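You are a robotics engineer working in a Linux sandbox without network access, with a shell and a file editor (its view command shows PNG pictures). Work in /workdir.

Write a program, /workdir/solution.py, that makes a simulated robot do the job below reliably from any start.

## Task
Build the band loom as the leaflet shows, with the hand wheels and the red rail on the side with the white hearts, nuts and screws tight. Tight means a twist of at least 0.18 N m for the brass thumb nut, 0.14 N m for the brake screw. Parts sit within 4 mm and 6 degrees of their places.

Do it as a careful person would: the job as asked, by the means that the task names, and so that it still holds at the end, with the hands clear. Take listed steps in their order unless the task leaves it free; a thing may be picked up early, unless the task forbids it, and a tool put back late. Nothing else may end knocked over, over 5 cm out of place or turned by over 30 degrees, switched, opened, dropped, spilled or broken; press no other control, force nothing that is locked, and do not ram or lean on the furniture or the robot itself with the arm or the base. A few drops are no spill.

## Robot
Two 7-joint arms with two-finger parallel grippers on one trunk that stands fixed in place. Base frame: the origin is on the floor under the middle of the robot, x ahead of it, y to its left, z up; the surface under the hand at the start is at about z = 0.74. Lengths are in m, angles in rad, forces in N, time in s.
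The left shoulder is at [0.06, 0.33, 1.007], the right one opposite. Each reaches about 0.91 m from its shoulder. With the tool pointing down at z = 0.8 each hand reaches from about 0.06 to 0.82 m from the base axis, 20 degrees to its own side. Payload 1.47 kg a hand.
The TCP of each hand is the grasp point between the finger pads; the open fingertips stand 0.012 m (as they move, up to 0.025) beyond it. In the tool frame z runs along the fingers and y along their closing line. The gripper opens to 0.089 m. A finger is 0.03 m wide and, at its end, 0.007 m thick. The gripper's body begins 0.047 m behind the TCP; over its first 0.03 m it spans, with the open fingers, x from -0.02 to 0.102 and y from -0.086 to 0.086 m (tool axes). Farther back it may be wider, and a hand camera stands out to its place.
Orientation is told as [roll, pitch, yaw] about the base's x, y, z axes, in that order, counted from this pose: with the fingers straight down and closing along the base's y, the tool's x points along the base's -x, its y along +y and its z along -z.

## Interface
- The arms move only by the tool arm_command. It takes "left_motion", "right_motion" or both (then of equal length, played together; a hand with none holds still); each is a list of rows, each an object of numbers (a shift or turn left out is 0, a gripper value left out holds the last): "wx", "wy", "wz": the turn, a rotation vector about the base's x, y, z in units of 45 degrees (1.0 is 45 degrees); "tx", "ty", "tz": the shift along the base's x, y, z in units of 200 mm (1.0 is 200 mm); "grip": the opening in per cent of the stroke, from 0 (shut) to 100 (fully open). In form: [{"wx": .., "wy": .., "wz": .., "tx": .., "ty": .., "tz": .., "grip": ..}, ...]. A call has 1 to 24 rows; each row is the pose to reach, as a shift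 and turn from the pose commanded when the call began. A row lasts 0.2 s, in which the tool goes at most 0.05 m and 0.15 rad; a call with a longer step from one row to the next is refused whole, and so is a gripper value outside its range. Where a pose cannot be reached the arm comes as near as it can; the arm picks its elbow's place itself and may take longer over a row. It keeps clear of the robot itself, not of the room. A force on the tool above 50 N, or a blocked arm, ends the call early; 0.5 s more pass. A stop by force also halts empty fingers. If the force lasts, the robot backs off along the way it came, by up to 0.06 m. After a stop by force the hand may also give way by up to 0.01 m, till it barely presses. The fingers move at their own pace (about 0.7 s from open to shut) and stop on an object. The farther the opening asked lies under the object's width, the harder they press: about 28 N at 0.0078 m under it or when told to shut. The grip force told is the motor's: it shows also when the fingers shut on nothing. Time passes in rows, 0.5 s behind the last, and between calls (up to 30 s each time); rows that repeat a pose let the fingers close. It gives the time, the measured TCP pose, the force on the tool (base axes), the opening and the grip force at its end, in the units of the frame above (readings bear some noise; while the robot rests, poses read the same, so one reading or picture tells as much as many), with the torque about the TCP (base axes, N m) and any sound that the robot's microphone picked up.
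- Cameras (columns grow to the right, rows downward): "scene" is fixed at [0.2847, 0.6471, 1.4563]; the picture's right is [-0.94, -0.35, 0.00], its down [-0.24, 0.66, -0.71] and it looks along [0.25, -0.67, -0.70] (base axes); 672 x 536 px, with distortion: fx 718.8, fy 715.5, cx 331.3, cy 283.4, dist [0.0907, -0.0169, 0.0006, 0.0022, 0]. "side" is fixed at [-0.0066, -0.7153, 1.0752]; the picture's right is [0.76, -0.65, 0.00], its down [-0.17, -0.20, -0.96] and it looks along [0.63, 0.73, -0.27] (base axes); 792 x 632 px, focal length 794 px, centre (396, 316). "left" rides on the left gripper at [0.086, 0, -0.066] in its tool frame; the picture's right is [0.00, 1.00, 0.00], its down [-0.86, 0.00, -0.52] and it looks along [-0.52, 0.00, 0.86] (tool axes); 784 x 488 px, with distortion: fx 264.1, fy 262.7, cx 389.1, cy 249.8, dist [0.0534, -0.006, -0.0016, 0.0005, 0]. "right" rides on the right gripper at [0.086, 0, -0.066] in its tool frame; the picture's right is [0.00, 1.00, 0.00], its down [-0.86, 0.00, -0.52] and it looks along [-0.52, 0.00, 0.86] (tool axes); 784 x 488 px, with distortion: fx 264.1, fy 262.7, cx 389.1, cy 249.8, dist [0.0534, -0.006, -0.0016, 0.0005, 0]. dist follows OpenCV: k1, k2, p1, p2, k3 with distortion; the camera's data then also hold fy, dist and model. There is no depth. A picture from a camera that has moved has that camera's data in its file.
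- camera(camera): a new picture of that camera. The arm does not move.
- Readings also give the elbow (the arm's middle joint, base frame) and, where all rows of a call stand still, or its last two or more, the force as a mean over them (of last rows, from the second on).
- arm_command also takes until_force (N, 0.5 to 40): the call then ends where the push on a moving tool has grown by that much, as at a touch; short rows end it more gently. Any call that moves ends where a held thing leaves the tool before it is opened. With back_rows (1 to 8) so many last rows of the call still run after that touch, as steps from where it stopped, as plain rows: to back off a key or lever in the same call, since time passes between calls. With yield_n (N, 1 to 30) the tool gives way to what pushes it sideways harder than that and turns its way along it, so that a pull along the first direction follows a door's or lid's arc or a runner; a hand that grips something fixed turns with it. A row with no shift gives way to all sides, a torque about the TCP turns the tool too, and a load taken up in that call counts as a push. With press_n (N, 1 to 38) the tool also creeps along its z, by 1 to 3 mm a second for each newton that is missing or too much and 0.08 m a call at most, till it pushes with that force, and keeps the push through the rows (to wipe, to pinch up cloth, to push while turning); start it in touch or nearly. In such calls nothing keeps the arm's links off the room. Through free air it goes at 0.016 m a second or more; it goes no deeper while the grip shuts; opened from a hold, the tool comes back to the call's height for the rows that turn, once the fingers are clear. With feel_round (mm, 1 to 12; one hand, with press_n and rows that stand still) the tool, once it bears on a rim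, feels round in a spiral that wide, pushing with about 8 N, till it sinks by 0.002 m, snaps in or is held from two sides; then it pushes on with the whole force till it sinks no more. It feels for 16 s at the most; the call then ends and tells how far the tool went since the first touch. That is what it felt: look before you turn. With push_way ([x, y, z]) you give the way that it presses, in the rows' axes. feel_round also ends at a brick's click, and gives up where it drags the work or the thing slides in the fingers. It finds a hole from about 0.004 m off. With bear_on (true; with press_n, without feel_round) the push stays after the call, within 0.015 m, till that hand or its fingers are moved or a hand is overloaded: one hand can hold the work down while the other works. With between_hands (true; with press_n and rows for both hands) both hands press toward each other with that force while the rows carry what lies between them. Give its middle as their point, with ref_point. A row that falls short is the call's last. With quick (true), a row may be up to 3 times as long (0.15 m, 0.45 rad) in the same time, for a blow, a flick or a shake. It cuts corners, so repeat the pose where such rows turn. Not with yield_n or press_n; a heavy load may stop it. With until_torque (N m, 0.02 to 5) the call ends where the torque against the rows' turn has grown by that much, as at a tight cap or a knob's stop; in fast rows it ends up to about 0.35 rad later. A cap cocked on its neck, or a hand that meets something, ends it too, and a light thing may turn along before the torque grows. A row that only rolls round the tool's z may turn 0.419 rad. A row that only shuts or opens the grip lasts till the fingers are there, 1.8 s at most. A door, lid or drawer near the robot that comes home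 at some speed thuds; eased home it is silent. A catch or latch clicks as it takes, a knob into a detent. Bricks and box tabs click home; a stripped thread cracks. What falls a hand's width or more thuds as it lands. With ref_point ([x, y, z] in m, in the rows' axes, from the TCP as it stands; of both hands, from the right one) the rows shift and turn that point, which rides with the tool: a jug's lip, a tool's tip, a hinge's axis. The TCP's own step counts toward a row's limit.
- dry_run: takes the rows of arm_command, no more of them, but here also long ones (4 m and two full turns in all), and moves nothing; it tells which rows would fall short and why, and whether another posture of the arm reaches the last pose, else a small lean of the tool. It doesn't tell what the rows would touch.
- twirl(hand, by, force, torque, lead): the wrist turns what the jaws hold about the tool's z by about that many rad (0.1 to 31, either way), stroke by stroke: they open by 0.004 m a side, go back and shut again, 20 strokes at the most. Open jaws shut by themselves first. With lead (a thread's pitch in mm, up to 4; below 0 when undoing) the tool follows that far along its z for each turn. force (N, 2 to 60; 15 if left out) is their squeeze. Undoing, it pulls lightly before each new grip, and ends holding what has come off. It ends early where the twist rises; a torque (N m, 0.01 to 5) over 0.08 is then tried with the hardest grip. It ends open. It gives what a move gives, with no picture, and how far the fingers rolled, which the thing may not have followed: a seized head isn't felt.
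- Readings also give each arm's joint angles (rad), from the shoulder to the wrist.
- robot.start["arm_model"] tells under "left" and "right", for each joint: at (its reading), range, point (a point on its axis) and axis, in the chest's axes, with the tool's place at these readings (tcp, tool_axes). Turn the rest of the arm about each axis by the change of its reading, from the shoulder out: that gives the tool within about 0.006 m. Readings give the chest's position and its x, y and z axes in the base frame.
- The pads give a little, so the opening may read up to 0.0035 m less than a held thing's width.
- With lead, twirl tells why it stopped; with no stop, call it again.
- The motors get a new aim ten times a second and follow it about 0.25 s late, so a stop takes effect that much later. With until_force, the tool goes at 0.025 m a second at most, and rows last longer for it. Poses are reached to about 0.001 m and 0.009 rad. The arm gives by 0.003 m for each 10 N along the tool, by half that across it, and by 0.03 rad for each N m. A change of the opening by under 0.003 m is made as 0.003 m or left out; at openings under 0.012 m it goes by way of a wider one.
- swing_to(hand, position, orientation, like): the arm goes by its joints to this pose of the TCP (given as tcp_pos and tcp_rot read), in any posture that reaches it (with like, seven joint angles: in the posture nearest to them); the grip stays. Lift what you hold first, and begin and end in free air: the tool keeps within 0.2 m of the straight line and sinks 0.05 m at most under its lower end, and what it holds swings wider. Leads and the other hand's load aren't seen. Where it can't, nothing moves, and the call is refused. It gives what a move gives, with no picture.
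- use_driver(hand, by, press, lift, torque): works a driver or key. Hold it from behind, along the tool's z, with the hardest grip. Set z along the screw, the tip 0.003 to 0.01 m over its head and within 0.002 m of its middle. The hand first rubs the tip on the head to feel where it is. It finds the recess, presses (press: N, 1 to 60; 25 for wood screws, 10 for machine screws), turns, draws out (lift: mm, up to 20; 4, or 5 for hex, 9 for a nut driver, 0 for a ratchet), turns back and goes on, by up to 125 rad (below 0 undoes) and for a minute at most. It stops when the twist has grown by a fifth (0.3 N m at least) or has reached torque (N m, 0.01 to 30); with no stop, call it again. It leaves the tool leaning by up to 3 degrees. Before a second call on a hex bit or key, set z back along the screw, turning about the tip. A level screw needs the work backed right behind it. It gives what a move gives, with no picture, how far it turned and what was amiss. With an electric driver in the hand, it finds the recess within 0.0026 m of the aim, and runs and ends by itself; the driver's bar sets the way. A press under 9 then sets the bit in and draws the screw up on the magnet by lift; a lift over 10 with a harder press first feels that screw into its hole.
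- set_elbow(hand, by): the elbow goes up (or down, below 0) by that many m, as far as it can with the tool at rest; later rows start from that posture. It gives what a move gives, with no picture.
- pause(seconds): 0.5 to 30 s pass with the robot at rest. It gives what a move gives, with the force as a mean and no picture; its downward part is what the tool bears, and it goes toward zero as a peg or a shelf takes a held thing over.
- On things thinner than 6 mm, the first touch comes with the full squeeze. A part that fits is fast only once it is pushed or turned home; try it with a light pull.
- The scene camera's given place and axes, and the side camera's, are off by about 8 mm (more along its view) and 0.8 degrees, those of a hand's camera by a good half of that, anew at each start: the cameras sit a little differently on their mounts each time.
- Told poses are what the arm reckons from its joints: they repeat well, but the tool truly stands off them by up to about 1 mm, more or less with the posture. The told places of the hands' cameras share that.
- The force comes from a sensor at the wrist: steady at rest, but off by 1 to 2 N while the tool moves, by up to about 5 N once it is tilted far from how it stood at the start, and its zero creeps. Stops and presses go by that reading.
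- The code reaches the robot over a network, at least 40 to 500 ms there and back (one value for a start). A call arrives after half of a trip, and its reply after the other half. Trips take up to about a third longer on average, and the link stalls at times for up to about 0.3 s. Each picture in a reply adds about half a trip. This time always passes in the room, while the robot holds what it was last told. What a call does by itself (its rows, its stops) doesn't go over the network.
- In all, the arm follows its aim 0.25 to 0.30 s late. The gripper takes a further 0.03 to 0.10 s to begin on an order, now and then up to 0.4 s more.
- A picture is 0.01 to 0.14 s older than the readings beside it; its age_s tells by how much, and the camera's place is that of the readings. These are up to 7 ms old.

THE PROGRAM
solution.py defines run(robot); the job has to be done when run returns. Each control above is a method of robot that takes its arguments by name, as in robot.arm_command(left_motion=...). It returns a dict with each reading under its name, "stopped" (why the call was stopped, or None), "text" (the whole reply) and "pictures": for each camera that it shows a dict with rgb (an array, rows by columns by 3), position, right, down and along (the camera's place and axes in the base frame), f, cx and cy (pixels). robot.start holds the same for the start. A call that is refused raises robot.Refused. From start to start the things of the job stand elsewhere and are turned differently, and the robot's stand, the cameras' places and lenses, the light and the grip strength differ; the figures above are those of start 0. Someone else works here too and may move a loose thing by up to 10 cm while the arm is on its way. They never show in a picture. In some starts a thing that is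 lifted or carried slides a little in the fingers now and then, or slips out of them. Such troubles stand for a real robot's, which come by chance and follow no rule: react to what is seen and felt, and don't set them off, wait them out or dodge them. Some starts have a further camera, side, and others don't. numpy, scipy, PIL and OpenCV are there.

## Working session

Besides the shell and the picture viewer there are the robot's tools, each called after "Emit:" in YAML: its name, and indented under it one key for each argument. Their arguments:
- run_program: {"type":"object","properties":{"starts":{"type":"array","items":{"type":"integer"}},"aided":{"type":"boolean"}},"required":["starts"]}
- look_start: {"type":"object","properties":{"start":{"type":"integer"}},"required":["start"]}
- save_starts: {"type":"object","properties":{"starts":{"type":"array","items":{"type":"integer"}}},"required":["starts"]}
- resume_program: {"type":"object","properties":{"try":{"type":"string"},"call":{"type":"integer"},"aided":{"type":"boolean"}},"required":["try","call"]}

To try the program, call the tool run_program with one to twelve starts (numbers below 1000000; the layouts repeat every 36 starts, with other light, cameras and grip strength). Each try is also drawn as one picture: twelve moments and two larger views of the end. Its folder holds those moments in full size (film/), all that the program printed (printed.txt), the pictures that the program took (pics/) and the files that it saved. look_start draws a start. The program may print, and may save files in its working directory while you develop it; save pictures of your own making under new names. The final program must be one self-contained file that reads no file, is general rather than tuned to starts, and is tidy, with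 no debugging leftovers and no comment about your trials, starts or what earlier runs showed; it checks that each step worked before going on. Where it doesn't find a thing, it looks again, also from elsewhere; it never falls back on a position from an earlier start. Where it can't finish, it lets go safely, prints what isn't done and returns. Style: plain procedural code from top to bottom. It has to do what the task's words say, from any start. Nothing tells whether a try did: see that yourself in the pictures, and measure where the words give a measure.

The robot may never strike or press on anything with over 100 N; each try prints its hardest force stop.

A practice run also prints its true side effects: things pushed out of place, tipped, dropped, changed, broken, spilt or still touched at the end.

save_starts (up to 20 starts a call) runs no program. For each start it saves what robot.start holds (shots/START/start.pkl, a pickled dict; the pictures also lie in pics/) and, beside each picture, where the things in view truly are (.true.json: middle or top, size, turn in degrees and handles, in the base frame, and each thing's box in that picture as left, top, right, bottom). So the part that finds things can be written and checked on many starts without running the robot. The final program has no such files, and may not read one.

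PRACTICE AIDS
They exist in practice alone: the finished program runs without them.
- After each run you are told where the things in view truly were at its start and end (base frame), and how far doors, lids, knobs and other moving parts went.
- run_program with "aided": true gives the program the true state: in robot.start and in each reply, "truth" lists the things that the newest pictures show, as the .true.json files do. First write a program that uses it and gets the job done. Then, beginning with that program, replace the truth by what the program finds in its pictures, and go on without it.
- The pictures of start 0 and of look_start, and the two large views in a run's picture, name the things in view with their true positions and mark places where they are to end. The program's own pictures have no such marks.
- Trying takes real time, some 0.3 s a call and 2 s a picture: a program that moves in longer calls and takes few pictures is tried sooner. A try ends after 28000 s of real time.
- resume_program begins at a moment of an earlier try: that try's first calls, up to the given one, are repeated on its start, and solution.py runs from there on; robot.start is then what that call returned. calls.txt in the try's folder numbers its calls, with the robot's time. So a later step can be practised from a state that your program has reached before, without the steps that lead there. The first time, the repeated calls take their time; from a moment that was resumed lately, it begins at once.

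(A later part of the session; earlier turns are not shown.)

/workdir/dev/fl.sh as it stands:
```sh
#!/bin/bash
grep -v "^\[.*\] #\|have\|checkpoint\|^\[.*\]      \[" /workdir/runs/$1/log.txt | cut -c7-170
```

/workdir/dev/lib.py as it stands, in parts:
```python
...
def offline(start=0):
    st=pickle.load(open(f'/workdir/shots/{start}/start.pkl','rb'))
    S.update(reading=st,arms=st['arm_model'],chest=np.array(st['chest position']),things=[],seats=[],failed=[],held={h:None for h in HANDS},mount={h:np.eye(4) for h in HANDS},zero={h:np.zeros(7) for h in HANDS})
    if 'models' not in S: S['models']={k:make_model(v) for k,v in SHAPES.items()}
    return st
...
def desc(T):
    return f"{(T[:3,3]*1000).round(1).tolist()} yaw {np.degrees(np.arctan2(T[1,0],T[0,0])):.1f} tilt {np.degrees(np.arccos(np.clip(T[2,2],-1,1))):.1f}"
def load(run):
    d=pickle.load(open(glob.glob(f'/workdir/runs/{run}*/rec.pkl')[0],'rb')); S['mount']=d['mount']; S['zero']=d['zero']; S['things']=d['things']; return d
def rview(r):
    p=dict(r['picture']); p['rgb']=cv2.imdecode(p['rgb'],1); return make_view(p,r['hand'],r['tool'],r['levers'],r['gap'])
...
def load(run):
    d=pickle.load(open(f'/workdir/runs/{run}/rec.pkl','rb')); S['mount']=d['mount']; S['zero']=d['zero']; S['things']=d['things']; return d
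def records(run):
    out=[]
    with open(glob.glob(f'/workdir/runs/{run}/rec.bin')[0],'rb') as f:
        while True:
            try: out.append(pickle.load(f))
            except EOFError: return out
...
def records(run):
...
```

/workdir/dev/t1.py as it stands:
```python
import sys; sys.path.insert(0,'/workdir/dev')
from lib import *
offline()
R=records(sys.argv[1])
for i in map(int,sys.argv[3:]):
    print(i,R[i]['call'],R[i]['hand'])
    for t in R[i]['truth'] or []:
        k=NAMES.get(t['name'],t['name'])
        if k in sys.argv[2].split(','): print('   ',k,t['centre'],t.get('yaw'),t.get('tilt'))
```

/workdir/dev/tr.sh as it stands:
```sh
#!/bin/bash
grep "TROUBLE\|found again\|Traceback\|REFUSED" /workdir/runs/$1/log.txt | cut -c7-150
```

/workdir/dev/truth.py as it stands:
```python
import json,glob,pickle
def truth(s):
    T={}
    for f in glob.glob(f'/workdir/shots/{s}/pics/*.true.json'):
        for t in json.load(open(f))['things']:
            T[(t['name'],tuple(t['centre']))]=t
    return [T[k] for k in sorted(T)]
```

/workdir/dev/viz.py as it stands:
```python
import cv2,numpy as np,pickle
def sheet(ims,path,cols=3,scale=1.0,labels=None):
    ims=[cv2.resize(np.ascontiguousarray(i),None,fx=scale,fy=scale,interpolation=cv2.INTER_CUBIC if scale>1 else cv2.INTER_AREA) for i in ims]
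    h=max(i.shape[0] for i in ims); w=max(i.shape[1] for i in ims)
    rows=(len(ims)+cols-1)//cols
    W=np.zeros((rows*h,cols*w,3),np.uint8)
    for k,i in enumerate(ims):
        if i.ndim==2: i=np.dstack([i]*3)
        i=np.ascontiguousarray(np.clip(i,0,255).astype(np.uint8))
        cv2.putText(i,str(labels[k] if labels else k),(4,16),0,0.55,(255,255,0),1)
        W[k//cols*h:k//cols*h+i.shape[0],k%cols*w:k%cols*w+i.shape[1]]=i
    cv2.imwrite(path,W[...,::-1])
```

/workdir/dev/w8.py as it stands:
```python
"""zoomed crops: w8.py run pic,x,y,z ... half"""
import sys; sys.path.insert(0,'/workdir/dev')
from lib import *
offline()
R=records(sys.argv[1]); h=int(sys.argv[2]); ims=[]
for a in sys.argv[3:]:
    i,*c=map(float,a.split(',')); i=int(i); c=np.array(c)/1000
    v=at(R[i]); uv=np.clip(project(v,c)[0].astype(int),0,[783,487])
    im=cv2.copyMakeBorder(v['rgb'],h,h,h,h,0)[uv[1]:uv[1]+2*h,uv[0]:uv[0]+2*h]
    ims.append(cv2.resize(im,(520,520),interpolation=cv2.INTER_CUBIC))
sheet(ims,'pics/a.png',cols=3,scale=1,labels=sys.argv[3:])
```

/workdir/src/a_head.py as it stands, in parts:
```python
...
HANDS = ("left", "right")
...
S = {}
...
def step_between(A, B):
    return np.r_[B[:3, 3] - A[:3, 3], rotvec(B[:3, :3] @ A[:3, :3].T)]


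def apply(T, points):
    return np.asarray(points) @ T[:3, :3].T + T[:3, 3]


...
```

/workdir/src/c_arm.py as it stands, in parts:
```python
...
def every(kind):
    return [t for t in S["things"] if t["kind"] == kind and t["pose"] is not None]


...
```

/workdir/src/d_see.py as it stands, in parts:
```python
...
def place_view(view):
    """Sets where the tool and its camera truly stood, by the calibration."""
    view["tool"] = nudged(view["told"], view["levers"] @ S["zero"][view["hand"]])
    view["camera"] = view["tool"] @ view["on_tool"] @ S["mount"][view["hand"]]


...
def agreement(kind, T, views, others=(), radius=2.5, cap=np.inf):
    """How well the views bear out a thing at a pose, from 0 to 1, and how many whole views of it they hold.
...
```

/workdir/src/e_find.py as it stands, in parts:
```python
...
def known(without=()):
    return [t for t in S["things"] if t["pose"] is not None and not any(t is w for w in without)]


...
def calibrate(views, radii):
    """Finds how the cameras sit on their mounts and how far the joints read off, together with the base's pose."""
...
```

```bash
cd /workdir; cat > dev/c1.py <<'E'
import sys; sys.path.insert(0,'/workdir/dev')
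from lib import *
offline()
for run in sys.argv[1:]:
    R=records(run); n=next(i for i,r in enumerate(R) if np.abs(r['zero']['left']).max()>0)
    r=R[n]; S['mount'],S['zero'],S['things']=r['mount'],r['zero'],r['things']
    base=every('base')[0]
    V=[rview(q) for q in R[:n]]
    print(run,n,desc(base['pose']))
    for h in HANDS:
        print('  ',h,(step_between(np.eye(4),S['mount'][h])*1000).round(1),(S['zero'][h]*1000).round(1), np.round(agreement('base',base['pose'],[v for v in V if v['hand']==h]),2), [round(agreement('base',base['pose'],[v])[0],2) for v in V if v['hand']==h])
E
python3 dev/c1.py 020_start177 020_start170 020_start167 020_start174 020_start173 020_start146 2>&1 | sed 's/np.float64//g; s/[()]//g'
```

```text
020_start177 21 [511.5, 28.8, 772.0] yaw -0.2 tilt 0.0
   left [ 5.2  2.6  4.2 -6.5  0.6 -6.4] [-0.7  0.2 -0.6  0.4 -0.1  0.3  0.2] [0.54 9.74] [0.55, 0.85, 0.39, 0.41, 0.88, 0.39, 0.58, 0.32, 0.38, 0.22, 0.49, 0.51, 0.58]
   right [-4.1 -0.6 -6.3  3.9 -4.  -1.4] [-0.6  0.1 -0.4  0.4 -0.3  0.4  0. ] [0.82 5.74] [0.8, 0.84, 0.8, 0.85, 0.81, 0.9, 0.83, 0.82]
020_start170 21 [610.2, 79.0, 772.0] yaw -0.1 tilt 0.0
   left [-1.7  0.4 -2.8 -6.4 -1.9 -0.7] [ 0.4 -0.4  0.4 -0.2  0.7  0.4 -0. ] [0.83 9.86] [0.86, 0.83, 0.8, 0.84, 0.83, 0.82, 0.81, 0.84, 0.79, 0.81, 0.83, 0.91, 0.82]
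   right [-6.7 -1.1 -5.4  2.2 -2.5 -4.3] [-0.3 -0.5 -0.2 -0.8 -0.3  0.  -0.1] [0.86 5.39] [0.88, 0.84, 0.87, 0.87, 0.0, 0.88, 0.37, 0.88]
020_start167 21 [610.4, 30.3, 772.0] yaw -0.1 tilt 0.0
   left [-2.7  2.2  0.4 -9.  -7.5 -3.7] [ 1.  -0.1  1.1  0.4  0.4  0.7 -0. ] [ 0.87 10.41] [0.87, 0.89, 0.9, 0.87, 0.84, 0.89, 0.84, 0.81, 0.87, 0.85, 0.91, 0.86, 0.87]
   right [ 0.3 -1.8 -4.1 -0.1  2.9 -5.6] [ 0.1 -0.8  0.3 -0.8  0.  -0.2 -0.2] [0.86 5.05] [0.83, 0.87, 0.86, 0.84, 0.98, 0.77, 0.0, 0.89]
020_start174 21 [460.6, 79.9, 772.0] yaw -0.0 tilt 0.0
   left [-1.  -2.1  9.   2.  -7.1  8.5] [ 0.2  0.3  0.2  1.2 -1.6  0.8 -0.4] [ 0.82 10.41] [0.87, 0.8, 0.79, 0.84, 0.8, 0.82, 0.71, 0.84, 0.85, 0.88, 0.78, 0.85, 0.82]
   right [-2.6 -4.3  8.8 -2.7 -1.7  5.4] [-0.9 -0.1 -0.9 -0.3 -0.3 -0.3  0.2] [0.81 5.82] [0.86, 0.85, 0.81, 0.83, 0.79, 0.38, 0.81, 0.88]
020_start173 21 [560.0, -20.1, 772.0] yaw 0.0 tilt 0.0
   left [ 3.1 -2.5  4.3  3.8  3.4 -6. ] [-0.3 -0.4  0.  -0.4 -0.1  0.   0.3] [ 0.86 10.56] [0.85, 0.84, 0.88, 0.87, 0.84, 0.87, 0.85, 0.87, 0.85, 0.82, 0.94, 0.87, 0.86]
   right [-0.7 -0.8 -5.5  1.8 -3.4 -5.7] [ 0.4 -0.1  0.4  0.3  0.1  0.6 -0.1] [0.87 6.25] [0.86, 0.9, 0.87, 0.85, 0.87, 0.89, 0.87, 0.89]
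020_start146 21 [410.0, 79.8, 772.0] yaw 0.0 tilt 0.0
   left [ 0.7  0.4  3.3  1.1 -8.6  2.4] [-0.9 -0.4 -0.5 -0.  -0.3  0.3 -0.3] [0.86 9.32] [0.87, 0.89, 0.89, 0.84, 0.83, 0.86, 0.82, 0.91, 0.82, 0.87, 0.84, 0.9, 0.77]
   right [ 3.7  1.8 -8.2  8.7 -5.6 -1.7] [-0.1  0.1 -0.2  0.7  0.   0.6  0.1] [0.82 6.28] [0.83, 0.84, 0.84, 0.86, 0.85, 0.71, 0.77, 0.87]
```

```bash
cd /workdir; cat > dev/c2.py <<'E'
import sys; sys.path.insert(0,'/workdir/dev')
from lib import *
offline()
run=sys.argv[1]
R=records(run); n=next(i for i,r in enumerate(R) if np.abs(r['zero']['left']).max()>0)
def reset():
    r=R[n-1]; S['mount'],S['zero']=dict(r['mount']),dict(r['zero']); S['things']=[dict(t) for t in r['things']]
    for v in V: place_view(v)
r=R[n-1]; S['mount'],S['zero']=dict(r['mount']),dict(r['zero'])
V=[rview(q) for q in R[:n]]
def rep(tag):
    base=every('base')[0]
    print(tag,desc(base['pose']),[(round(agreement('base',base['pose'],[v for v in V if v['hand']==h])[0],2),(step_between(np.eye(4),S['mount'][h])*1000).round(1).tolist()) for h in HANDS])
reset(); rep('start')
A=(14, 12, 10, 8, 6, 5, 4, 4, 3, 3, 2, 2, 1.5)
for k in range(3):
    t=time.time(); calibrate(V,A); rep(f'again {k} {time.time()-t:.1f}s')
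reset(); calibrate(V,(22,20,18,16)+A); rep('wide')
reset(); calibrate(V,np.repeat(A,3)); rep('x3')
reset(); calibrate(V,np.geomspace(20,1.5,30)); rep('geom')
E
python3 dev/c2.py 020_start177 2>&1 | sed 's/np.float64//g; s/[()]//g'
```

```text
start [517.9, 24.2, 772.0] yaw -0.6 tilt 0.0 [0.27, [0.0, 0.0, 0.0, 0.0, 0.0, 0.0], 0.21, [0.0, 0.0, 0.0, 0.0, 0.0, 0.0]]
again 0 0.4s [511.5, 28.8, 772.0] yaw -0.2 tilt 0.0 [0.54, [5.2, 2.6, 4.2, -6.5, 0.6, -6.4], 0.82, [-4.1, -0.6, -6.3, 3.9, -4.0, -1.4]]
again 1 0.4s [510.5, 29.4, 772.0] yaw -0.0 tilt 0.0 [0.86, [3.6, 3.7, 5.6, -7.5, 6.5, -8.0], 0.83, [-4.1, -0.4, -6.5, 4.1, -3.9, -1.9]]
again 2 0.4s [510.5, 29.4, 772.0] yaw -0.0 tilt 0.0 [0.86, [3.6, 3.7, 5.6, -7.5, 6.5, -8.0], 0.83, [-4.1, -0.4, -6.5, 4.1, -3.9, -1.9]]
wide [510.5, 29.4, 772.0] yaw -0.0 tilt 0.0 [0.86, [3.6, 3.7, 5.6, -7.5, 6.5, -8.0], 0.83, [-4.1, -0.4, -6.5, 4.1, -3.9, -1.9]]
x3 [510.5, 29.4, 772.0] yaw -0.0 tilt 0.0 [0.86, [3.6, 3.7, 5.6, -7.5, 6.5, -7.9], 0.83, [-4.1, -0.4, -6.5, 4.1, -3.8, -1.9]]
geom [510.5, 29.4, 772.0] yaw -0.0 tilt 0.0 [0.86, [3.6, 3.7, 5.6, -7.5, 6.5, -7.9], 0.83, [-4.1, -0.4, -6.5, 4.1, -3.9, -1.9]]
```

```bash
cd /workdir; cat > dev/c3.py <<'E'
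import sys,os; sys.path.insert(0,'/workdir/dev')
from lib import *
offline()
for run in sys.argv[1:]:
    run=os.path.basename(run)
    try:
        R=records(run); n=next(i for i,r in enumerate(R) if np.abs(r['zero']['left']).max()>0)
    except Exception as e: continue
    if n==0: continue
    r=R[n-1]; S['mount'],S['zero']=dict(r['mount']),dict(r['zero'])
    V=[rview(q) for q in R[:n]]
    def reset(r):
        S['mount'],S['zero']=dict(r['mount']),dict(r['zero']); S['things']=[dict(t) for t in r['things']]
        for v in V: place_view(v)
    def rep():
        base=every('base')[0]
        return [round(agreement('base',base['pose'],[v for v in V if v['hand']==h])[0],2) for h in HANDS], np.concatenate([step_between(np.eye(4),S['mount'][h])*1000 for h in HANDS])
    reset(R[n]); a=rep()
    reset(R[n-1]); calibrate(V,np.geomspace(20,1.5,40)); b=rep()
    print(run,a[0],b[0],np.abs(a[1]-b[1]).max().round(1),flush=True)
    del R
E
python3 dev/c3.py runs/01[3-8]* runs/020* 2>&1 | sed 's/np.float64//g; s/[()]//g'
```

```text
014_start72 [0.85, 0.86] [0.85, 0.86] 0.0
014_start73 [0.83, 0.85] [0.83, 0.85] 0.0
016_start72 [0.85, 0.86] [0.85, 0.86] 0.0
016_start73 [0.83, 0.84] [0.83, 0.84] 0.1
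016_start75 [0.83, 0.86] [0.83, 0.86] 0.0
016_start77 [0.83, 0.81] [0.83, 0.81] 0.1
018_start113 [0.86, 0.87] [0.85, 0.87] 0.0
018_start114 [0.85, 0.85] [0.85, 0.85] 0.1
018_start117 [0.86, 0.85] [0.86, 0.85] 0.0
018_start120 [0.85, 0.82] [0.85, 0.82] 0.1
018_start124 [0.8, 0.82] [0.8, 0.82] 0.1
018_start125 [0.85, 0.82] [0.85, 0.82] 0.1
018_start126 [0.81, 0.84] [0.81, 0.84] 0.1
018_start127 [0.88, 0.82] [0.88, 0.82] 0.1
018_start129 [0.85, 0.83] [0.85, 0.83] 0.2
018_start131 [0.85, 0.84] [0.85, 0.84] 0.1
018_start138 [0.85, 0.82] [0.84, 0.82] 0.1
020_start146 [0.86, 0.82] [0.86, 0.81] 0.2
020_start149 [0.87, 0.84] [0.87, 0.83] 0.1
020_start152 [0.84, 0.86] [0.84, 0.86] 0.1
020_start158 [0.87, 0.85] [0.87, 0.84] 0.2
020_start159 [0.87, 0.81] [0.87, 0.8] 0.1
020_start164 [0.85, 0.84] [0.85, 0.83] 0.2
020_start167 [0.87, 0.86] [0.87, 0.85] 0.0
020_start170 [0.83, 0.86] [0.83, 0.86] 0.0
020_start173 [0.86, 0.87] [0.86, 0.87] 0.0
020_start174 [0.82, 0.81] [0.82, 0.81] 0.0
020_start177 [0.54, 0.82] [0.86, 0.83] 6.0
```

```bash
cd /workdir; sed -n 1868,1900p runs/020_start177/log.txt | cut -c7-210; bash dev/fl.sh 020_start167 | awk '$1+0>=290 && $1+0<=860' | awk '/left [0-9-]/{n++; if(n%5!=1) next} {print}' | head -120
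```

```text
2953] #1280 picture 182 left
2957] #1281 arm_c l n=14  p=[378.6, 173.3, 916.7] r=[0, -3, 60] F=[-0.5, -1.1, 0.5] gap=88.9 q357=[1.0, 0.6, -2.1] 
2957] #1282 picture 183 left
2959] #1283 set_e l n=0 {'by': 0.04527567845021929} p=[378.9, 173.6, 916.5] r=[0, -3, 60] F=[-0.5, -0.9, 0.2] gap=88.9 q357=[0.5, 0.1, -1.7] 
2961] #1284 arm_c l n=8  p=[638.1, 200.9, 906.2] r=[-16, 5, 87] F=[-0.2, -0.7, -0.1] gap=88.9 q357=[0.4, -0.1, -1.3] 
2961] #1285 picture 184 left
2966] #1286 arm_c l n=20  p=[329.8, 518.7, 1060.5] r=[0, 0, -145] F=[-0.8, -0.9, 0.2] gap=88.9 q357=[0.0, 0.0, -0.0] 
2970] #1287 arm_c r n=15  p=[386.5, -158.7, 905.2] r=[-15, 5, -123] F=[0.7, -0.4, 1.6] gap=88.9 q357=[0.1, 0.3, -0.9] 
2970] #1288 picture 185 right
2972] #1289 arm_c r n=9  p=[637.6, -142.9, 906.3] r=[15, 5, -87] F=[0.2, 0.0, 1.5] gap=88.9 q357=[0.1, -0.0, -1.3] 
2972] #1290 picture 186 right
2975] #1291 arm_c r n=10  p=[645.7, -358.2, 913.6] r=[9, -1, -119] F=[0.8, -0.4, 1.6] gap=88.9 q357=[-0.1, -0.1, -1.0] 
2975] #1292 picture 187 right
2975] found again screw [438.5, 138.9, 833.4] yaw 163.7 tilt 0.5 0.62 True loose
2975] === checkpoint 1292 screw 345MB cpu 258
2975] PLAN screw right 1.6 final
2988] #1293 arm_c r n=19  p=[438.1, 139.4, 919.5] r=[0, 0, -90] F=[0.5, -0.3, 1.7] gap=40.2 q357=[0.3, -0.2, -0.6] 
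2988] #1294 picture 188 right
2988] pick screw 0.62 [ 3.1  1.7 -0.3 -1.2  5.8  0.3] [441.6, 140.6, 833.1] yaw 163.8 tilt 0.5
2989] #1295 arm_c r n=2  p=[441.8, 140.3, 903.7] r=[0, 0, -90] F=[0.7, -0.1, 1.6] gap=40.2 q357=[0.3, -0.1, -0.6] 
2991] #1296 arm_c r n=5 {'until_force': 4} p=[441.7, 140.9, 865.2] r=[0, 0, -90] F=[0.7, -0.2, 1.6] gap=40.2 q357=[0.2, -0.1, -0.6] 
2993] #1297 arm_c r n=1  p=[442.1, 141.0, 865.5] r=[0, 0, -90] F=[1.7, 1.3, 1.7] gap=25.7 q357=[0.2, -0.1, -0.6] 
2994] #1298 arm_c r n=3  p=[442.4, 137.0, 890.8] r=[0, 0, -90] F=[2.2, -3.4, -8.3] gap=25.7 q357=[0.2, -0.1, -0.6] 
2994] TROUBLE the screw could not be lifted
2996] #1299 arm_c r n=8  p=[502.0, 31.0, 974.8] r=[1, -1, -89] F=[-6.9, 14.9, 5.5] gap=25.7 q357=[0.2, -0.1, -0.8] 
2997] #1300 arm_c r n=3  p=[508.1, 19.7, 965.2] r=[0, -3, -89] F=[-9.7, 20.0, 10.8] gap=25.4 q357=[0.2, -0.1, -0.8] 
2999] #1301 arm_c r n=1  p=[554.5, -25.3, 949.7] r=[0, -5, -91] F=[0.8, -0.2, 1.5] gap=0.0 q357=[0.2, -0.1, -0.9] stopped in row 1 (right hand): the held thing left the tool; the commanded pose is now the
2999]      ['heard: thud']
2999] TROUBLE the screw slipped out of the fingers
3004] #1302 arm_c r n=20  p=[418.3, -469.9, 1058.2] r=[1, -1, 171] F=[0.7, 0.0, 1.5] gap=0.0 q357=[-0.2, -0.1, -0.1] 
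3006] #1303 arm_c r n=6  p=[329.6, -520.0, 1060.6] r=[0, 0, 145] F=[0.5, -0.2, 1.5] gap=0.0 q357=[-0.3, -0.1, 0.1] 
3010] #1304 arm_c l n=17  p=[520.9, 62.1, 957.7] r=[9, -1, 121] F=[-0.7, -0.7, 0.3] gap=88.9 q357=[0.5, -0.0, -0.5] 
3010] #1305 picture 189 left
 297] left -0.1 aim, at [ 0.   0.  -0.6 -0.2] push [-0.5  0.2]
 299] loom [0.92 0.89] [-0.1  0.1  0.1]
 299] placed 0.91 [ 0.1  0.1 -0.   0.1  0.1 -5.3]
 303] pick grooved post 0.9 [-0.2  0.1 -0.   0.5 -0.  -2.8] [736.2, 370.2, 782.4] yaw 47.2 tilt 0.0
 312] TROUBLE the grooved post slipped out of the fingers
 324] found again grooved post [700.6, 414.5, 766.2] yaw 49.3 tilt 90.0 0.74 False loose
 332] pick grooved post 0.83 [-0.6  0.6 -0.   0.2  0.1 -0.3] [700.0, 415.1, 766.2] yaw 49.3 tilt 90.0
 340] TROUBLE the grooved post slipped out of the fingers
 349] found again grooved post [701.3, 416.9, 766.2] yaw 53.9 tilt 90.0 0.78 False loose
 357] pick grooved post 0.84 [-0.5  0.4 -0.   0.2  0.1  0.5] [700.8, 417.3, 766.2] yaw 54.0 tilt 90.0
 365] TROUBLE the grooved post slipped out of the fingers
 375] found again grooved post [703.4, 416.9, 766.0] yaw 57.0 tilt 90.0 0.8 False loose
 382] pick grooved post 0.84 [-0.4  0.2 -0.   0.1  0.1  2. ] [703.0, 417.2, 766.0] yaw 57.1 tilt 90.0
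 390] TROUBLE the grooved post slipped out of the fingers
 403] found again grooved post [684.2, 351.2, 766.0] yaw 49.3 tilt 90.0 0.82 False loose
 403] PLAN grooved post left 4.9 stop
 410] pick grooved post 0.84 [-0.2  0.6 -0.   0.2 -0.  -0.4] [684.0, 351.8, 766.0] yaw 49.2 tilt 90.0
 422] in hand 0.75 [-0.9 -0.6 -0.2 -0.2] 0.58 [-0.2 -0.6 -0.7 11.1] 
 430] placed 0.82 [ 0.2  0.  -0.   0.   0.   4.9]
 432] pick grooved post 0.86 [ 0.6  0.  -0.  -0.1  0.3 -7.8] [441.4, 345.3, 782.0] yaw 89.8 tilt 0.0
 443] in hand 0.67 [ 0.5 -0.9  0.1 -0.4] 0.47 [  0.1  -0.9   0.7 -10.1] 
 443] loom [0.9  0.87] [ 0.  -0.3  0.3]
 476] left 14.8 aim, at [-0.2  0.4 -0.2  0.2] push [ 0.2 -0.3]
 495] loom [0.91 0.88] [-0.1  0.1 -0.1]
 495] placed 0.78 [ 0.1 -0.  -0.   0.   0.2 -2. ]
 495] PLAN warp beam right 1.7 final
 504] pick warp beam 0.76 [-0.2 -0.5  0.   0.   0.6 -1.1] [620.0, -195.5, 770.0] yaw -88.7 tilt 90.0
 504]    round screw 0.43 1.0 [ -0.5   0.6  -0.   -0.    0.  -56.7]
 516] in hand 0.78 [ 0.5  0.7  0.1 -1.1] 0.59 [ 0.4  0.7  0.2 -3.5] 
 516] loom [0.88 0.85] [-0.8 -0.7  0.4]
 526] left 0.0 aim, at [ 0.   0.  -0.4 -0.7] push [0.2 0.3]
 529] loom [0.83 0.8 ] [ 0.   0.  -0.1]
 529] placed 0.78 [-0.2  0.7  0.   0.   0.7 -1.4]
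 529] PLAN cloth beam right 1.6 final
 533] pick cloth beam 0.73 [-0.1 -0.6  0.   0.   0.7 -0.3] [620.0, -265.8, 769.6] yaw -0.0 tilt 90.0
 542] in hand 0.59 [ 0.2  1.1  0.3 -1.5] 0.46 [-0.1  1.1  0.9  2. ] 
 542] loom [0.95 0.92] [ 0.6 -0.  -1. ]
 556] loom [0.88 0.85] [-0.3 -0.   0.6]
 556] placed 0.75 [ 0.1  0.5  0.   0.   0.7 -2.1]
 556] PLAN red rail right 1.8 final
 560] pick red rail 0.83 [ 0.2 -0.6 -0.   0.8  0.  -1.6] [465.5, 29.9, 757.0] yaw 89.8 tilt 0.0
 570] in hand 0.75 [ 0.4 -0.4  0.   1.3] 0.55 [-0.1 -0.4  0.7  8.5] 
 570] loom [0.84 0.81] [0.9 0.  0.2]
 588] loom [0.77 0.74] [-0.4  0.  -0.4]
 588] placed 0.8 [ 0.6  0.5 -0.   0.3 -0.  -5.4]
 602] pick blue rail 0.9 [ 0.3  0.6 -0.   0.   0.   0.7] [742.7, 30.8, 757.4] yaw 89.9 tilt 0.0
 618] in hand 0.69 [ 0.8 -0.5  0.3  1.4] 0.48 [ 0.  -0.4 -0.9 -8.1] 
 626] placed 0.9 [ 1.7  1.9  0.  -0.4  0.  -8.2]
 626] TROUBLE the blue rail needs a second look
 642] found again blue rail [442.2, 106.7, 756.3] yaw 89.5 tilt 0.0 0.8 True loose
 648] pick blue rail 0.95 [-0.1  0.9  0.   0.4 -0.  -0.4] [442.1, 107.6, 756.3] yaw 89.5 tilt 0.0
 662] in hand 0.73 [-2.1  0.4  0.1  0.8] 0.57 [-2.1  0.4  1.1  9.7] 
 662] loom [0.8  0.77] [0.3 0.1 0.4]
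 677] left -0.5 aim, at [ 0.   0.  -0.3  0.8] push [-0.1 -0. ]
 679] loom [0.84 0.81] [-0.1 -0.3  0.2]
 679] placed 0.79 [ 0.8 -0.4 -0.  -0.1  0.  -1.8]
 685] pick washer 0.84 [-0. -0. -0.  0.  0.  0.] [638.9, 298.3, 752.0] yaw 0.4 tilt 0.0
 696] in hand 0.57 [ 1.   0.   0.  -0.1] 0.33 [  1.   -0.4  -0.1 -47.1] 
 696] loom [0.83 0.8 ] [-0.2  0.5 -0.2]
 710] loom [0.83 0.8 ] [ 0.1  0.1 -0.6]
 710] placed 0.82 [ 0.4  0.9  0.   0.1  0.  -0. ]
 716] pick washer 0.85 [-0.2 -0.2 -0.   0.   0.  -0. ] [527.8, 395.2, 751.5] yaw -12.1 tilt 180.0
 727] in hand 0.49 [ 2.6 -0.9  0.1 -0. ] 0.28 [ 0.6 -0.7  2.9 46.6] 
 727] loom [0.82 0.79] [0.  0.1 0.3]
 744] left 2.9 aim, at [ 0.6  0.   0.2 -0.4] push [-2.4 -1.1]
 754] loom [0.77 0.74] [-0.1 -0.4 -0.2]
 754] placed 0.79 [-0.1  0.1  0.   0.1  0.  -0. ]
 760] pick nut 0.68 [-0.1 -0.2  0.   0.   0.1  0. ] [533.7, 257.2, 754.9] yaw 7.7 tilt 0.0
 770] in hand 0.53 [ 1.8 -1.   0.  -0.1] 0.31 [  0.7  -1.2   0.9 -47.7] 
 770] loom [0.89 0.86] [0.  0.6 0.1]
 783] left -0.3 aim, at [-0.4 -0.  -0.5  0.1] push [-0.2 -0.1]
 786] loom [0.96 0.93] [ 0.4 -0.1  0. ]
 786] placed 0.58 [-0.2 -0.2 -0.  -0.1 -0.1  0. ]
 788] loom [0.89 0.86] [ 0.  -0.4  0.7]
 788] on thread 0.22 [ 0.   0.2 -1.3 -1.2  2.3 -0. ] [678.8, 30.0, 855.7] yaw 90.0 tilt 0.1
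 788] TROUBLE the nut does not show on its thread
 802] loom [0.73 0.7 ] [-0.1  0.1 -0.6]
 802]    round washer 0.27 2.8 [ 0.5  0.5  0.  -0.   0.   0. ]
 802]    round washer 0.77 2.77 [-0.2 -0.4 -0.   0.   0.  -0. ]
 802] TROUBLE the washer does not show where it was
 813] loom [0.65 0.62] [ 0.1 -0.3 -1.3]
 813]    round blue rail 0.75 2.42 [-0.1  0.3  0.1  0.2  0.4  2. ]
 813]    round washer 0.76 2.75 [-0.2  0.  -0.  -0.1  0.1  0. ]
```

```bash
cd /workdir; awk -F'[][ ]+' '$3+0>=299 && $3+0<=366' runs/020_start167/log.txt | cut -c7-200 | grep -v "picture\|have" | head -50; grep -B3 "on thread 0.22" runs/020_start167/log.txt | cut -c7-100
```

```text
 299] #136 arm_c l n=4  p=[672.4, 30.0, 887.4] r=[0, 0, -180] F=[-0.1, -0.2, 0.1] gap=45.7 q357=[0.3, -0.2, 0.6] 
 299] loom [0.92 0.89] [-0.1  0.1  0.1]
 299] placed 0.91 [ 0.1  0.1 -0.   0.1  0.1 -5.3]
 299] === checkpoint 137 grooved post 273MB cpu 115
 299] PLAN grooved post left 1.6 final
 303] #138 arm_c l n=12  p=[736.6, 371.7, 880.3] r=[0, 0, 137] F=[-0.1, -0.3, 0.1] gap=45.7 q357=[0.3, -0.2, -0.7] 
 303] pick grooved post 0.9 [-0.2  0.1 -0.   0.5 -0.  -2.8] [736.2, 370.2, 782.4] yaw 47.2 tilt 0.0
 304] #140 arm_c l n=2  p=[736.7, 371.5, 864.7] r=[0, 0, 137] F=[0.0, -0.2, 0.2] gap=45.7 q357=[0.3, -0.2, -0.7] 
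 307] #141 arm_c l n=5 {'until_force': 4} p=[736.4, 371.3, 825.2] r=[0, 0, 137] F=[0.1, -0.4, 0.2] gap=45.7 q357=[0.3, -0.3, -0.7] 
 308] #142 arm_c l n=1  p=[736.5, 370.9, 825.7] r=[0, -1, 137] F=[0.0, -0.5, 0.2] gap=32.0 q357=[0.3, -0.3, -0.7] 
 310] #143 arm_c l n=3  p=[736.3, 371.3, 855.4] r=[0, -1, 137] F=[0.0, -0.4, -0.6] gap=32.0 q357=[0.3, -0.3, -0.7] 
 312] #144 arm_c l n=15  p=[731.8, 331.7, 961.2] r=[0, 0, 141] F=[0.0, -0.3, -0.1] gap=0.0 q357=[0.3, -0.2, -0.6] stopped in row 5 (left hand): the held thing left the tool; the commanded pose i
 312] TROUBLE the grooved post slipped out of the fingers
 313] #145 arm_c l n=3  p=[713.4, 343.3, 938.4] r=[0, -4, 150] F=[0.1, -0.3, 0.2] gap=88.9 q357=[0.3, -0.2, -0.4] 
 317] #147 arm_c l n=14  p=[674.9, 312.3, 928.4] r=[16, 5, -117] F=[0.0, -0.3, 0.0] gap=88.9 q357=[0.1, 0.0, 1.1] 
 322] #149 arm_c l n=20  p=[707.1, 309.2, 931.9] r=[-14, -4, 116] F=[-0.1, -0.6, 0.1] gap=88.9 q357=[0.4, -0.4, -0.8] 
 324] #150 arm_c l n=11  p=[721.0, 313.2, 939.6] r=[0, -18, 60] F=[0.0, -0.3, 0.1] gap=88.9 q357=[0.4, -0.6, -1.7] 
 324] found again grooved post [700.6, 414.5, 766.2] yaw 49.3 tilt 90.0 0.74 False loose
 324] === checkpoint 151 grooved post 273MB cpu 116
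 324] PLAN grooved post left 4.9 stop
 332] #152 arm_c l n=17  p=[643.8, 465.4, 819.4] r=[0, 45, 140] F=[-0.1, -0.2, 0.0] gap=46.1 q357=[0.8, 0.6, -1.8] 
 332] pick grooved post 0.83 [-0.6  0.6 -0.   0.2  0.1 -0.3] [700.0, 415.1, 766.2] yaw 49.3 tilt 90.0
 333] #154 arm_c l n=2  p=[650.5, 457.5, 810.5] r=[0, 45, 139] F=[-0.2, -0.1, 0.2] gap=46.1 q357=[0.8, 0.6, -1.8] 
 336] #155 arm_c l n=5 {'until_force': 4} p=[672.5, 441.6, 781.1] r=[0, 45, 140] F=[0.2, -0.2, 0.4] gap=46.1 q357=[0.8, 0.6, -1.8] 
 337] #156 arm_c l n=1  p=[672.8, 441.4, 780.9] r=[0, 45, 140] F=[0.0, 0.0, 0.2] gap=32.0 q357=[0.8, 0.6, -1.8] 
 339] #157 arm_c l n=3  p=[672.2, 441.1, 810.7] r=[0, 45, 140] F=[-0.2, 0.2, -0.4] gap=32.0 q357=[0.8, 0.6, -1.7] 
 340] #158 arm_c l n=20  p=[663.1, 401.3, 889.4] r=[12, 41, 145] F=[0.0, -0.6, -0.1] gap=0.0 q357=[0.8, 0.6, -1.4] stopped in row 4 (left hand): the held thing left the tool; the commanded pose 
 340] TROUBLE the grooved post slipped out of the fingers
 342] #159 arm_c l n=6  p=[611.5, 434.0, 895.4] r=[-17, 23, 114] F=[0.1, -0.3, 0.1] gap=88.9 q357=[0.8, 0.4, -1.7] 
 346] #161 arm_c l n=16  p=[670.8, 364.6, 926.0] r=[0, -4, -150] F=[0.0, -0.2, -0.1] gap=88.9 q357=[0.2, -0.1, 0.5] 
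 349] #163 arm_c l n=11  p=[644.0, 383.3, 921.4] r=[16, -14, -90] F=[0.0, -0.2, 0.0] gap=88.9 q357=[0.1, 0.4, 1.2] 
 349] found again grooved post [701.3, 416.9, 766.2] yaw 53.9 tilt 90.0 0.78 False loose
 349] === checkpoint 164 grooved post 273MB cpu 120
 349] PLAN grooved post left 4.9 stop
 357] #165 arm_c l n=20  p=[640.4, 462.4, 820.8] r=[0, 45, 144] F=[0.2, -0.2, 0.1] gap=46.4 q357=[0.7, 0.9, -1.9] 
 357] pick grooved post 0.84 [-0.5  0.4 -0.   0.2  0.1  0.5] [700.8, 417.3, 766.2] yaw 54.0 tilt 90.0
 359] #167 arm_c l n=2  p=[648.8, 456.1, 809.2] r=[0, 45, 144] F=[0.0, -0.1, 0.5] gap=46.4 q357=[0.7, 0.9, -1.9] 
 361] #168 arm_c l n=5 {'until_force': 4} p=[671.4, 440.2, 781.1] r=[0, 45, 144] F=[0.1, -0.1, 0.1] gap=46.4 q357=[0.7, 0.9, -1.9] 
 362] #169 arm_c l n=1  p=[671.5, 440.6, 781.1] r=[0, 45, 144] F=[0.1, 0.2, 0.1] gap=32.0 q357=[0.7, 0.9, -1.9] 
 364] #170 arm_c l n=3  p=[670.8, 440.1, 811.8] r=[0, 45, 144] F=[0.4, 0.1, -0.3] gap=32.0 q357=[0.7, 0.9, -1.9] 
 365] #171 arm_c l n=20  p=[666.2, 407.3, 889.9] r=[9, 42, 148] F=[0.2, -0.2, 0.1] gap=0.0 q357=[0.6, 0.8, -1.5] stopped in row 4 (left hand): the held thing left the tool; the commanded pose is
 365] TROUBLE the grooved post slipped out of the fingers
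 788] #385 arm_c l n=6  p=[679.2, 31.5, 930.7] r=[0, 0, -180] F=[0.5, -0.3, 0.0] gap=39.6 q357
 788] #386 picture 89 left
 788] loom [0.89 0.86] [ 0.  -0.4  0.7]
 788] on thread 0.22 [ 0.   0.2 -1.3 -1.2  2.3 -0. ] [678.8, 30.0, 855.7] yaw 90.0 tilt 0.1
```

```bash
cd /workdir; python3 dev/w8.py 020_start167 60 88,678.8,30,857 89,678.8,30,857 90,678.8,30,857 91,678.8,30,857 92,678.8,30,857 87,678.8,30,870; python3 dev/t1.py 020_start167 nut,washer 88 89 90
```

```text
88 384 left
    washer [0.542, 0.029, 0.84] -164.0 0
    washer [0.679, 0.03, 0.84] -20.0 0
    nut [0.587, 0.271, 0.755] -69.0 0
    nut [0.678, 0.029, 0.857] 4.0 0
89 386 left
    washer [0.542, 0.029, 0.84] -164.0 0
    washer [0.679, 0.03, 0.84] -20.0 0
    nut [0.587, 0.271, 0.755] -69.0 0
    nut [0.678, 0.029, 0.857] 4.0 0
90 388 left
    washer [0.542, 0.029, 0.84] -164.0 0
    washer [0.679, 0.03, 0.84] -20.0 0
    nut [0.587, 0.271, 0.755] -69.0 0
    nut [0.678, 0.029, 0.857] 4.0 0
```

View /workdir/pics/a.png

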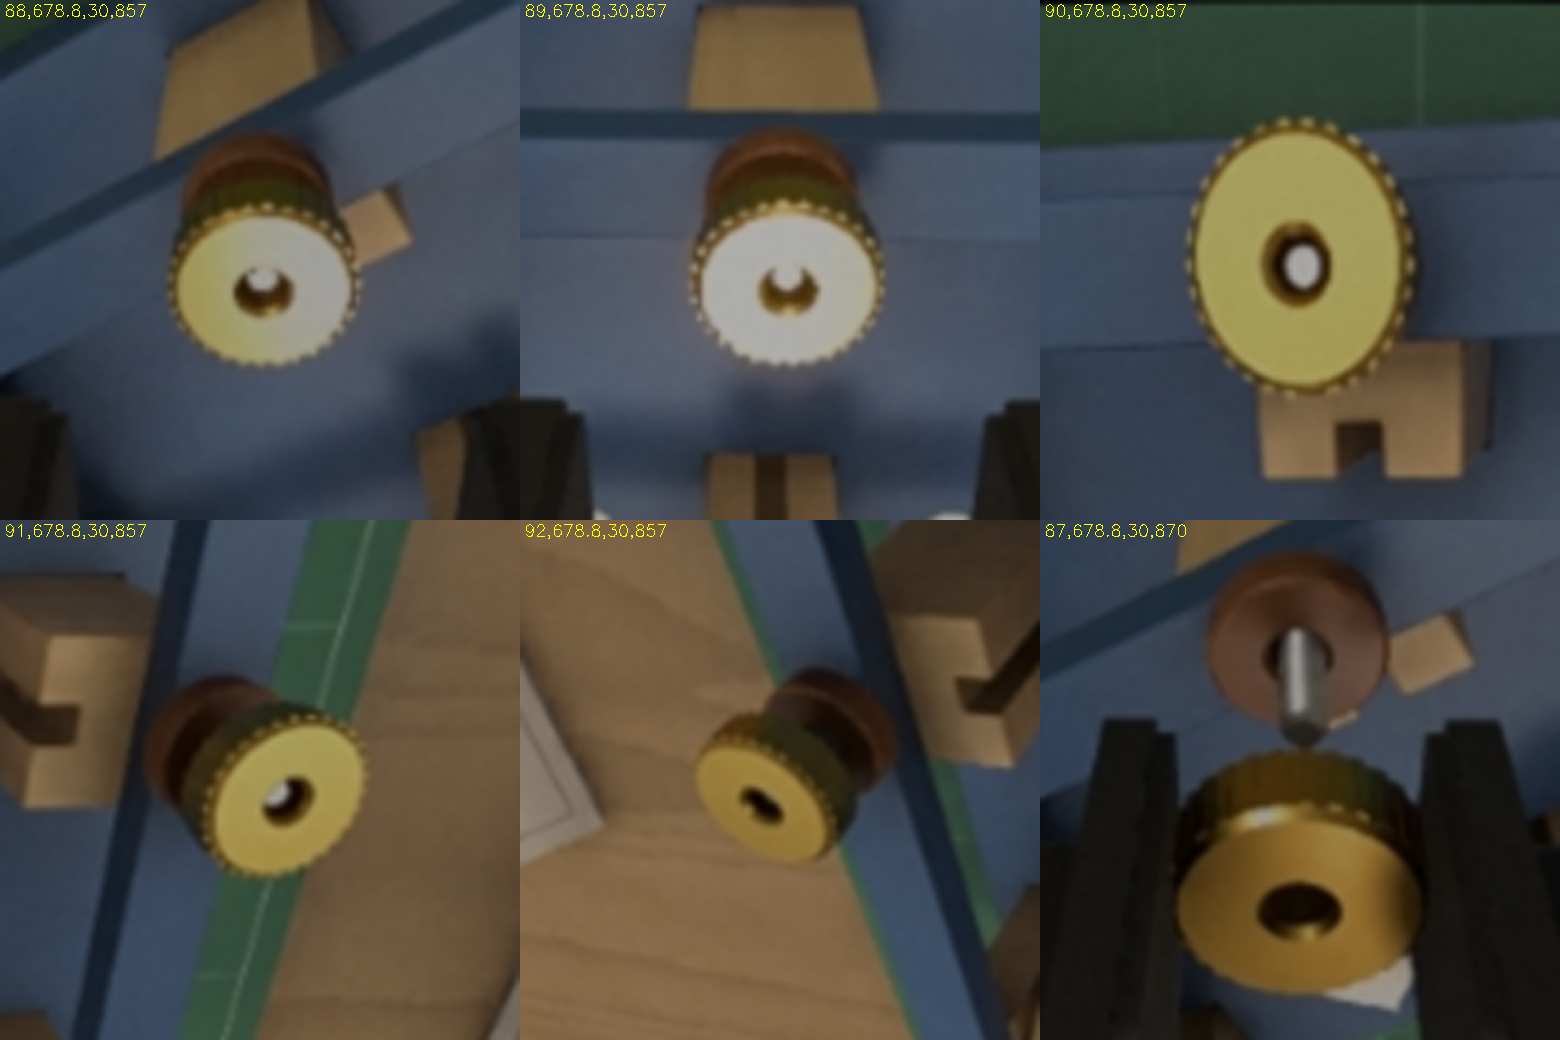

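```bash
cd /workdir; cat dev/synth.py; bash dev/tr.sh 020_start159 | head; bash dev/tr.sh 020_start149 | head -12; ls runs/020_start159/state* runs/020_start149/state* | tr '\n' ' '; grep "checkpoint" runs/020_start159/log.txt | tail -12 | head -4;  grep "checkpoint" runs/020_start149/log.txt | tail -12 | head -5
```

```text
"""a state from the true places of a layout"""
import sys,copy; sys.path.insert(0,'/workdir/dev')
import lib
from lib import *
lib.log=lambda *a:None
def synth(s,upto=None):
    offline(s); T=true_list(s)
    st=pickle.load(open('/workdir/runs/018_start131/state54.pkl','rb'))
    th=st['things']; w=[t for t in T if t['kind']=='warp beam'][0]; w0=[t for t in true_list(23) if t['kind']=='warp beam'][0]
    d=(np.array(w['centre'])-w0['centre'])*[1,1,0]
    for t in th: t['pose']=shifted(t['pose'],d)
    for kind in ('notched post','grooved post','red rail','blue rail','washer','nut'):
        for t,q in zip([t for t in th if t['kind']==kind],[q for q in T if q['kind']==kind]):
            R=turn(Z,q['yaw'])
            if 'post' in kind and q['tilt']>30:
                thick=q['foot_top_z'][1]-q['foot_top_z'][0]
                if abs(thick-0.032)<0.001: R=turn(Z,-8)@turn(Y,90)
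                else: R=R@turn(X,90); R=R if R[0,2]>0 else turn(Z,q['yaw'])@turn(X,-90)
            if 'rail' in kind and q['tilt']>0:
                R=min([R@turn(Y,a*q['tilt']) for a in(-1,1)],key=lambda R:R[0,0]*R[2,0])
            t['pose']=pose(q['centre'],R)
    S['things']=th; S['seats']=seats()
    for seat in S['seats']:
        if seat['kind']==upto: break
        if upto: put_in(seat)
def put_in(seat,t=None):
    t=t or loose(every(seat['kind']))[0]; t['pose']=spot_pose(seat); seat['part']=t
def show(way):
    g=way['grip']; f=lambda T:np.round(np.degrees(Rotation.from_matrix(T[:3,:3]@TOOL_AT_ZERO).as_euler('xyz'))).tolist()
    return f"{way['cost']:.1f} {way['hand']} {'final' if 'kind' in way['spot'] else 'stop'} grip {(g[:3,3]*1000).round().tolist()} w{way['width']*1000:.0f} take {f(way['take'])} put {f(way['put'])}"
if __name__=='__main__':
    for s in map(int,sys.argv[1:]):
        synth(s,'red rail'); out=[]
        for seat in S['seats'][8:10]:
            t0=time.time(); way=plan(every(seat['kind']),seat); out.append(f"{seat['kind']} {show(way)} {time.time()-t0:.0f}s"); put_in(seat)
        print(s,*out,sep=' | ',flush=True)
 302] TROUBLE the notched post needs a second look
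 344] found again notched post [490.6, -29.1, 789.6] yaw 89.8 tilt 0.0 0.68 True seated
 469] TROUBLE the grooved post does not show where it was
 485] found again grooved post [802.6, 491.2, 758.7] yaw -99.3 tilt 90.0 0.75 False loose
 613] TROUBLE the warp beam slipped out of the fingers
 646] found again warp beam [607.0, -93.8, 768.0] yaw 146.8 tilt 90.0 0.59 False loose
 646] TROUBLE no way to grip the warp beam was found
 661] found again warp beam [607.1, -93.5, 768.1] yaw 90.5 tilt 90.0 0.63 True loose
 661] TROUBLE no way to grip the warp beam was found
 678] found again warp beam [606.9, -93.5, 768.0] yaw 131.2 tilt 90.0 0.65 True loose
 475] TROUBLE the red rail slipped out of the fingers
 497] found again red rail [498.9, 179.5, 757.7] yaw -94.4 tilt 180.0 0.74 False loose
 497] TROUBLE no way to grip the red rail was found
 512] found again red rail [498.7, 179.3, 757.2] yaw -94.4 tilt 180.0 0.72 True loose
 512] TROUBLE no way to grip the red rail was found
 527] found again red rail [498.8, 179.3, 757.2] yaw -94.5 tilt 180.0 0.73 True loose
 527] TROUBLE no way to grip the red rail was found
 542] found again red rail [498.6, 179.5, 757.2] yaw -94.5 tilt 180.0 0.72 True loose
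 542] TROUBLE no way to grip the red rail was found
 558] found again red rail [498.9, 179.3, 756.8] yaw -94.5 tilt 180.0 0.65 True loose
 558] TROUBLE no way to grip the red rail was found
 572] found again red rail [498.5, 179.4, 757.3] yaw -94.5 tilt 180.0 0.69 True loose
runs/020_start149/state108.pkl runs/020_start149/state124.pkl runs/020_start149/state143.pkl runs/020_start149/state162.pkl runs/020_start149/state177.pkl runs/020_start149/state193.pkl runs/020_start149/state215.pkl runs/020_start149/state221.pkl runs/020_start149/state227.pkl runs/020_start149/state233.pkl runs/020_start149/state239.pkl runs/020_start149/state245.pkl runs/020_start149/state251.pkl runs/020_start149/state257.pkl runs/020_start149/state263.pkl runs/020_start149/state56.pkl runs/020_start149/state71.pkl runs/020_start149/state91.pkl runs/020_start159/state134.pkl runs/020_start159/state151.pkl runs/020_start159/state166.pkl runs/020_start159/state185.pkl runs/020_start159/state194.pkl runs/020_start159/state207.pkl runs/020_start159/state223.pkl runs/020_start159/state241.pkl runs/020_start159/state262.pkl runs/020_start159/state268.pkl runs/020_start159/state275.pkl runs/020_start159/state281.pkl runs/020_start159/state287.pkl runs/020_start159/state293.pkl runs/020_start159/state299.pkl runs/020_start159/state305.pkl runs/020_start159/state311.pkl runs/020_start159/state71.pkl runs/020_start159/state89.pkl [1162  519] === checkpoint 207 grooved post 276MB cpu 131
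[1222  554] === checkpoint 223 grooved post 276MB cpu 134
[1307  599] === checkpoint 241 warp beam 276MB cpu 135
[1363  646] === checkpoint 262 warp beam 276MB cpu 139
[1035  391] === checkpoint 162 warp beam 278MB cpu 107
[1085  419] === checkpoint 177 cloth beam 278MB cpu 108
[1142  451] === checkpoint 193 red rail 278MB cpu 109
[1201  497] === checkpoint 215 red rail 278MB cpu 113
[1221  512] === checkpoint 221 red rail 278MB cpu 117
```

```bash
cd /workdir; cat > dev/top.py <<'E'
"""top view of a state: top.py run call ..."""
import sys; sys.path.insert(0,'/workdir/dev')
from synth import *
def restore(run,call):
    S.update(pickle.load(open(f'/workdir/runs/{run}/state{call}.pkl','rb')))
def top():
    im=np.full((620,1100,3),235,np.uint8)
    px=lambda p:np.c_[550-p[:,1]*1000+30,(0.9-p[:,0])*1000].astype(np.int32)
    for t in sorted(known(),key=lambda t:t['pose'][2,3]-(t['kind']=='mat')):
        col={'mat':(60,120,70),'base':(90,110,170),'red rail':(200,50,40),'blue rail':(40,60,200),'leaflet':(255,255,255)}.get(t['kind'],(200,170,110))
        for box in S['models'][t['kind']]['hulls']:
            h=cv2.convexHull(px(apply(t['pose'],list(itertools.product(*box.T)))))
            cv2.fillConvexPoly(im,h,col); cv2.polylines(im,[h],True,(0,0,0))
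    return im
if __name__=='__main__':
    offline(); ims=[]
    for run,call in zip(sys.argv[1::2],sys.argv[2::2]):
        restore(run,call); ims.append(top())
    cv2.imwrite('pics/a.png',np.vstack(ims)[:,:,::-1])
E
python3 dev/top.py 020_start159 262 020_start149 215
```

```text
(no output)
```

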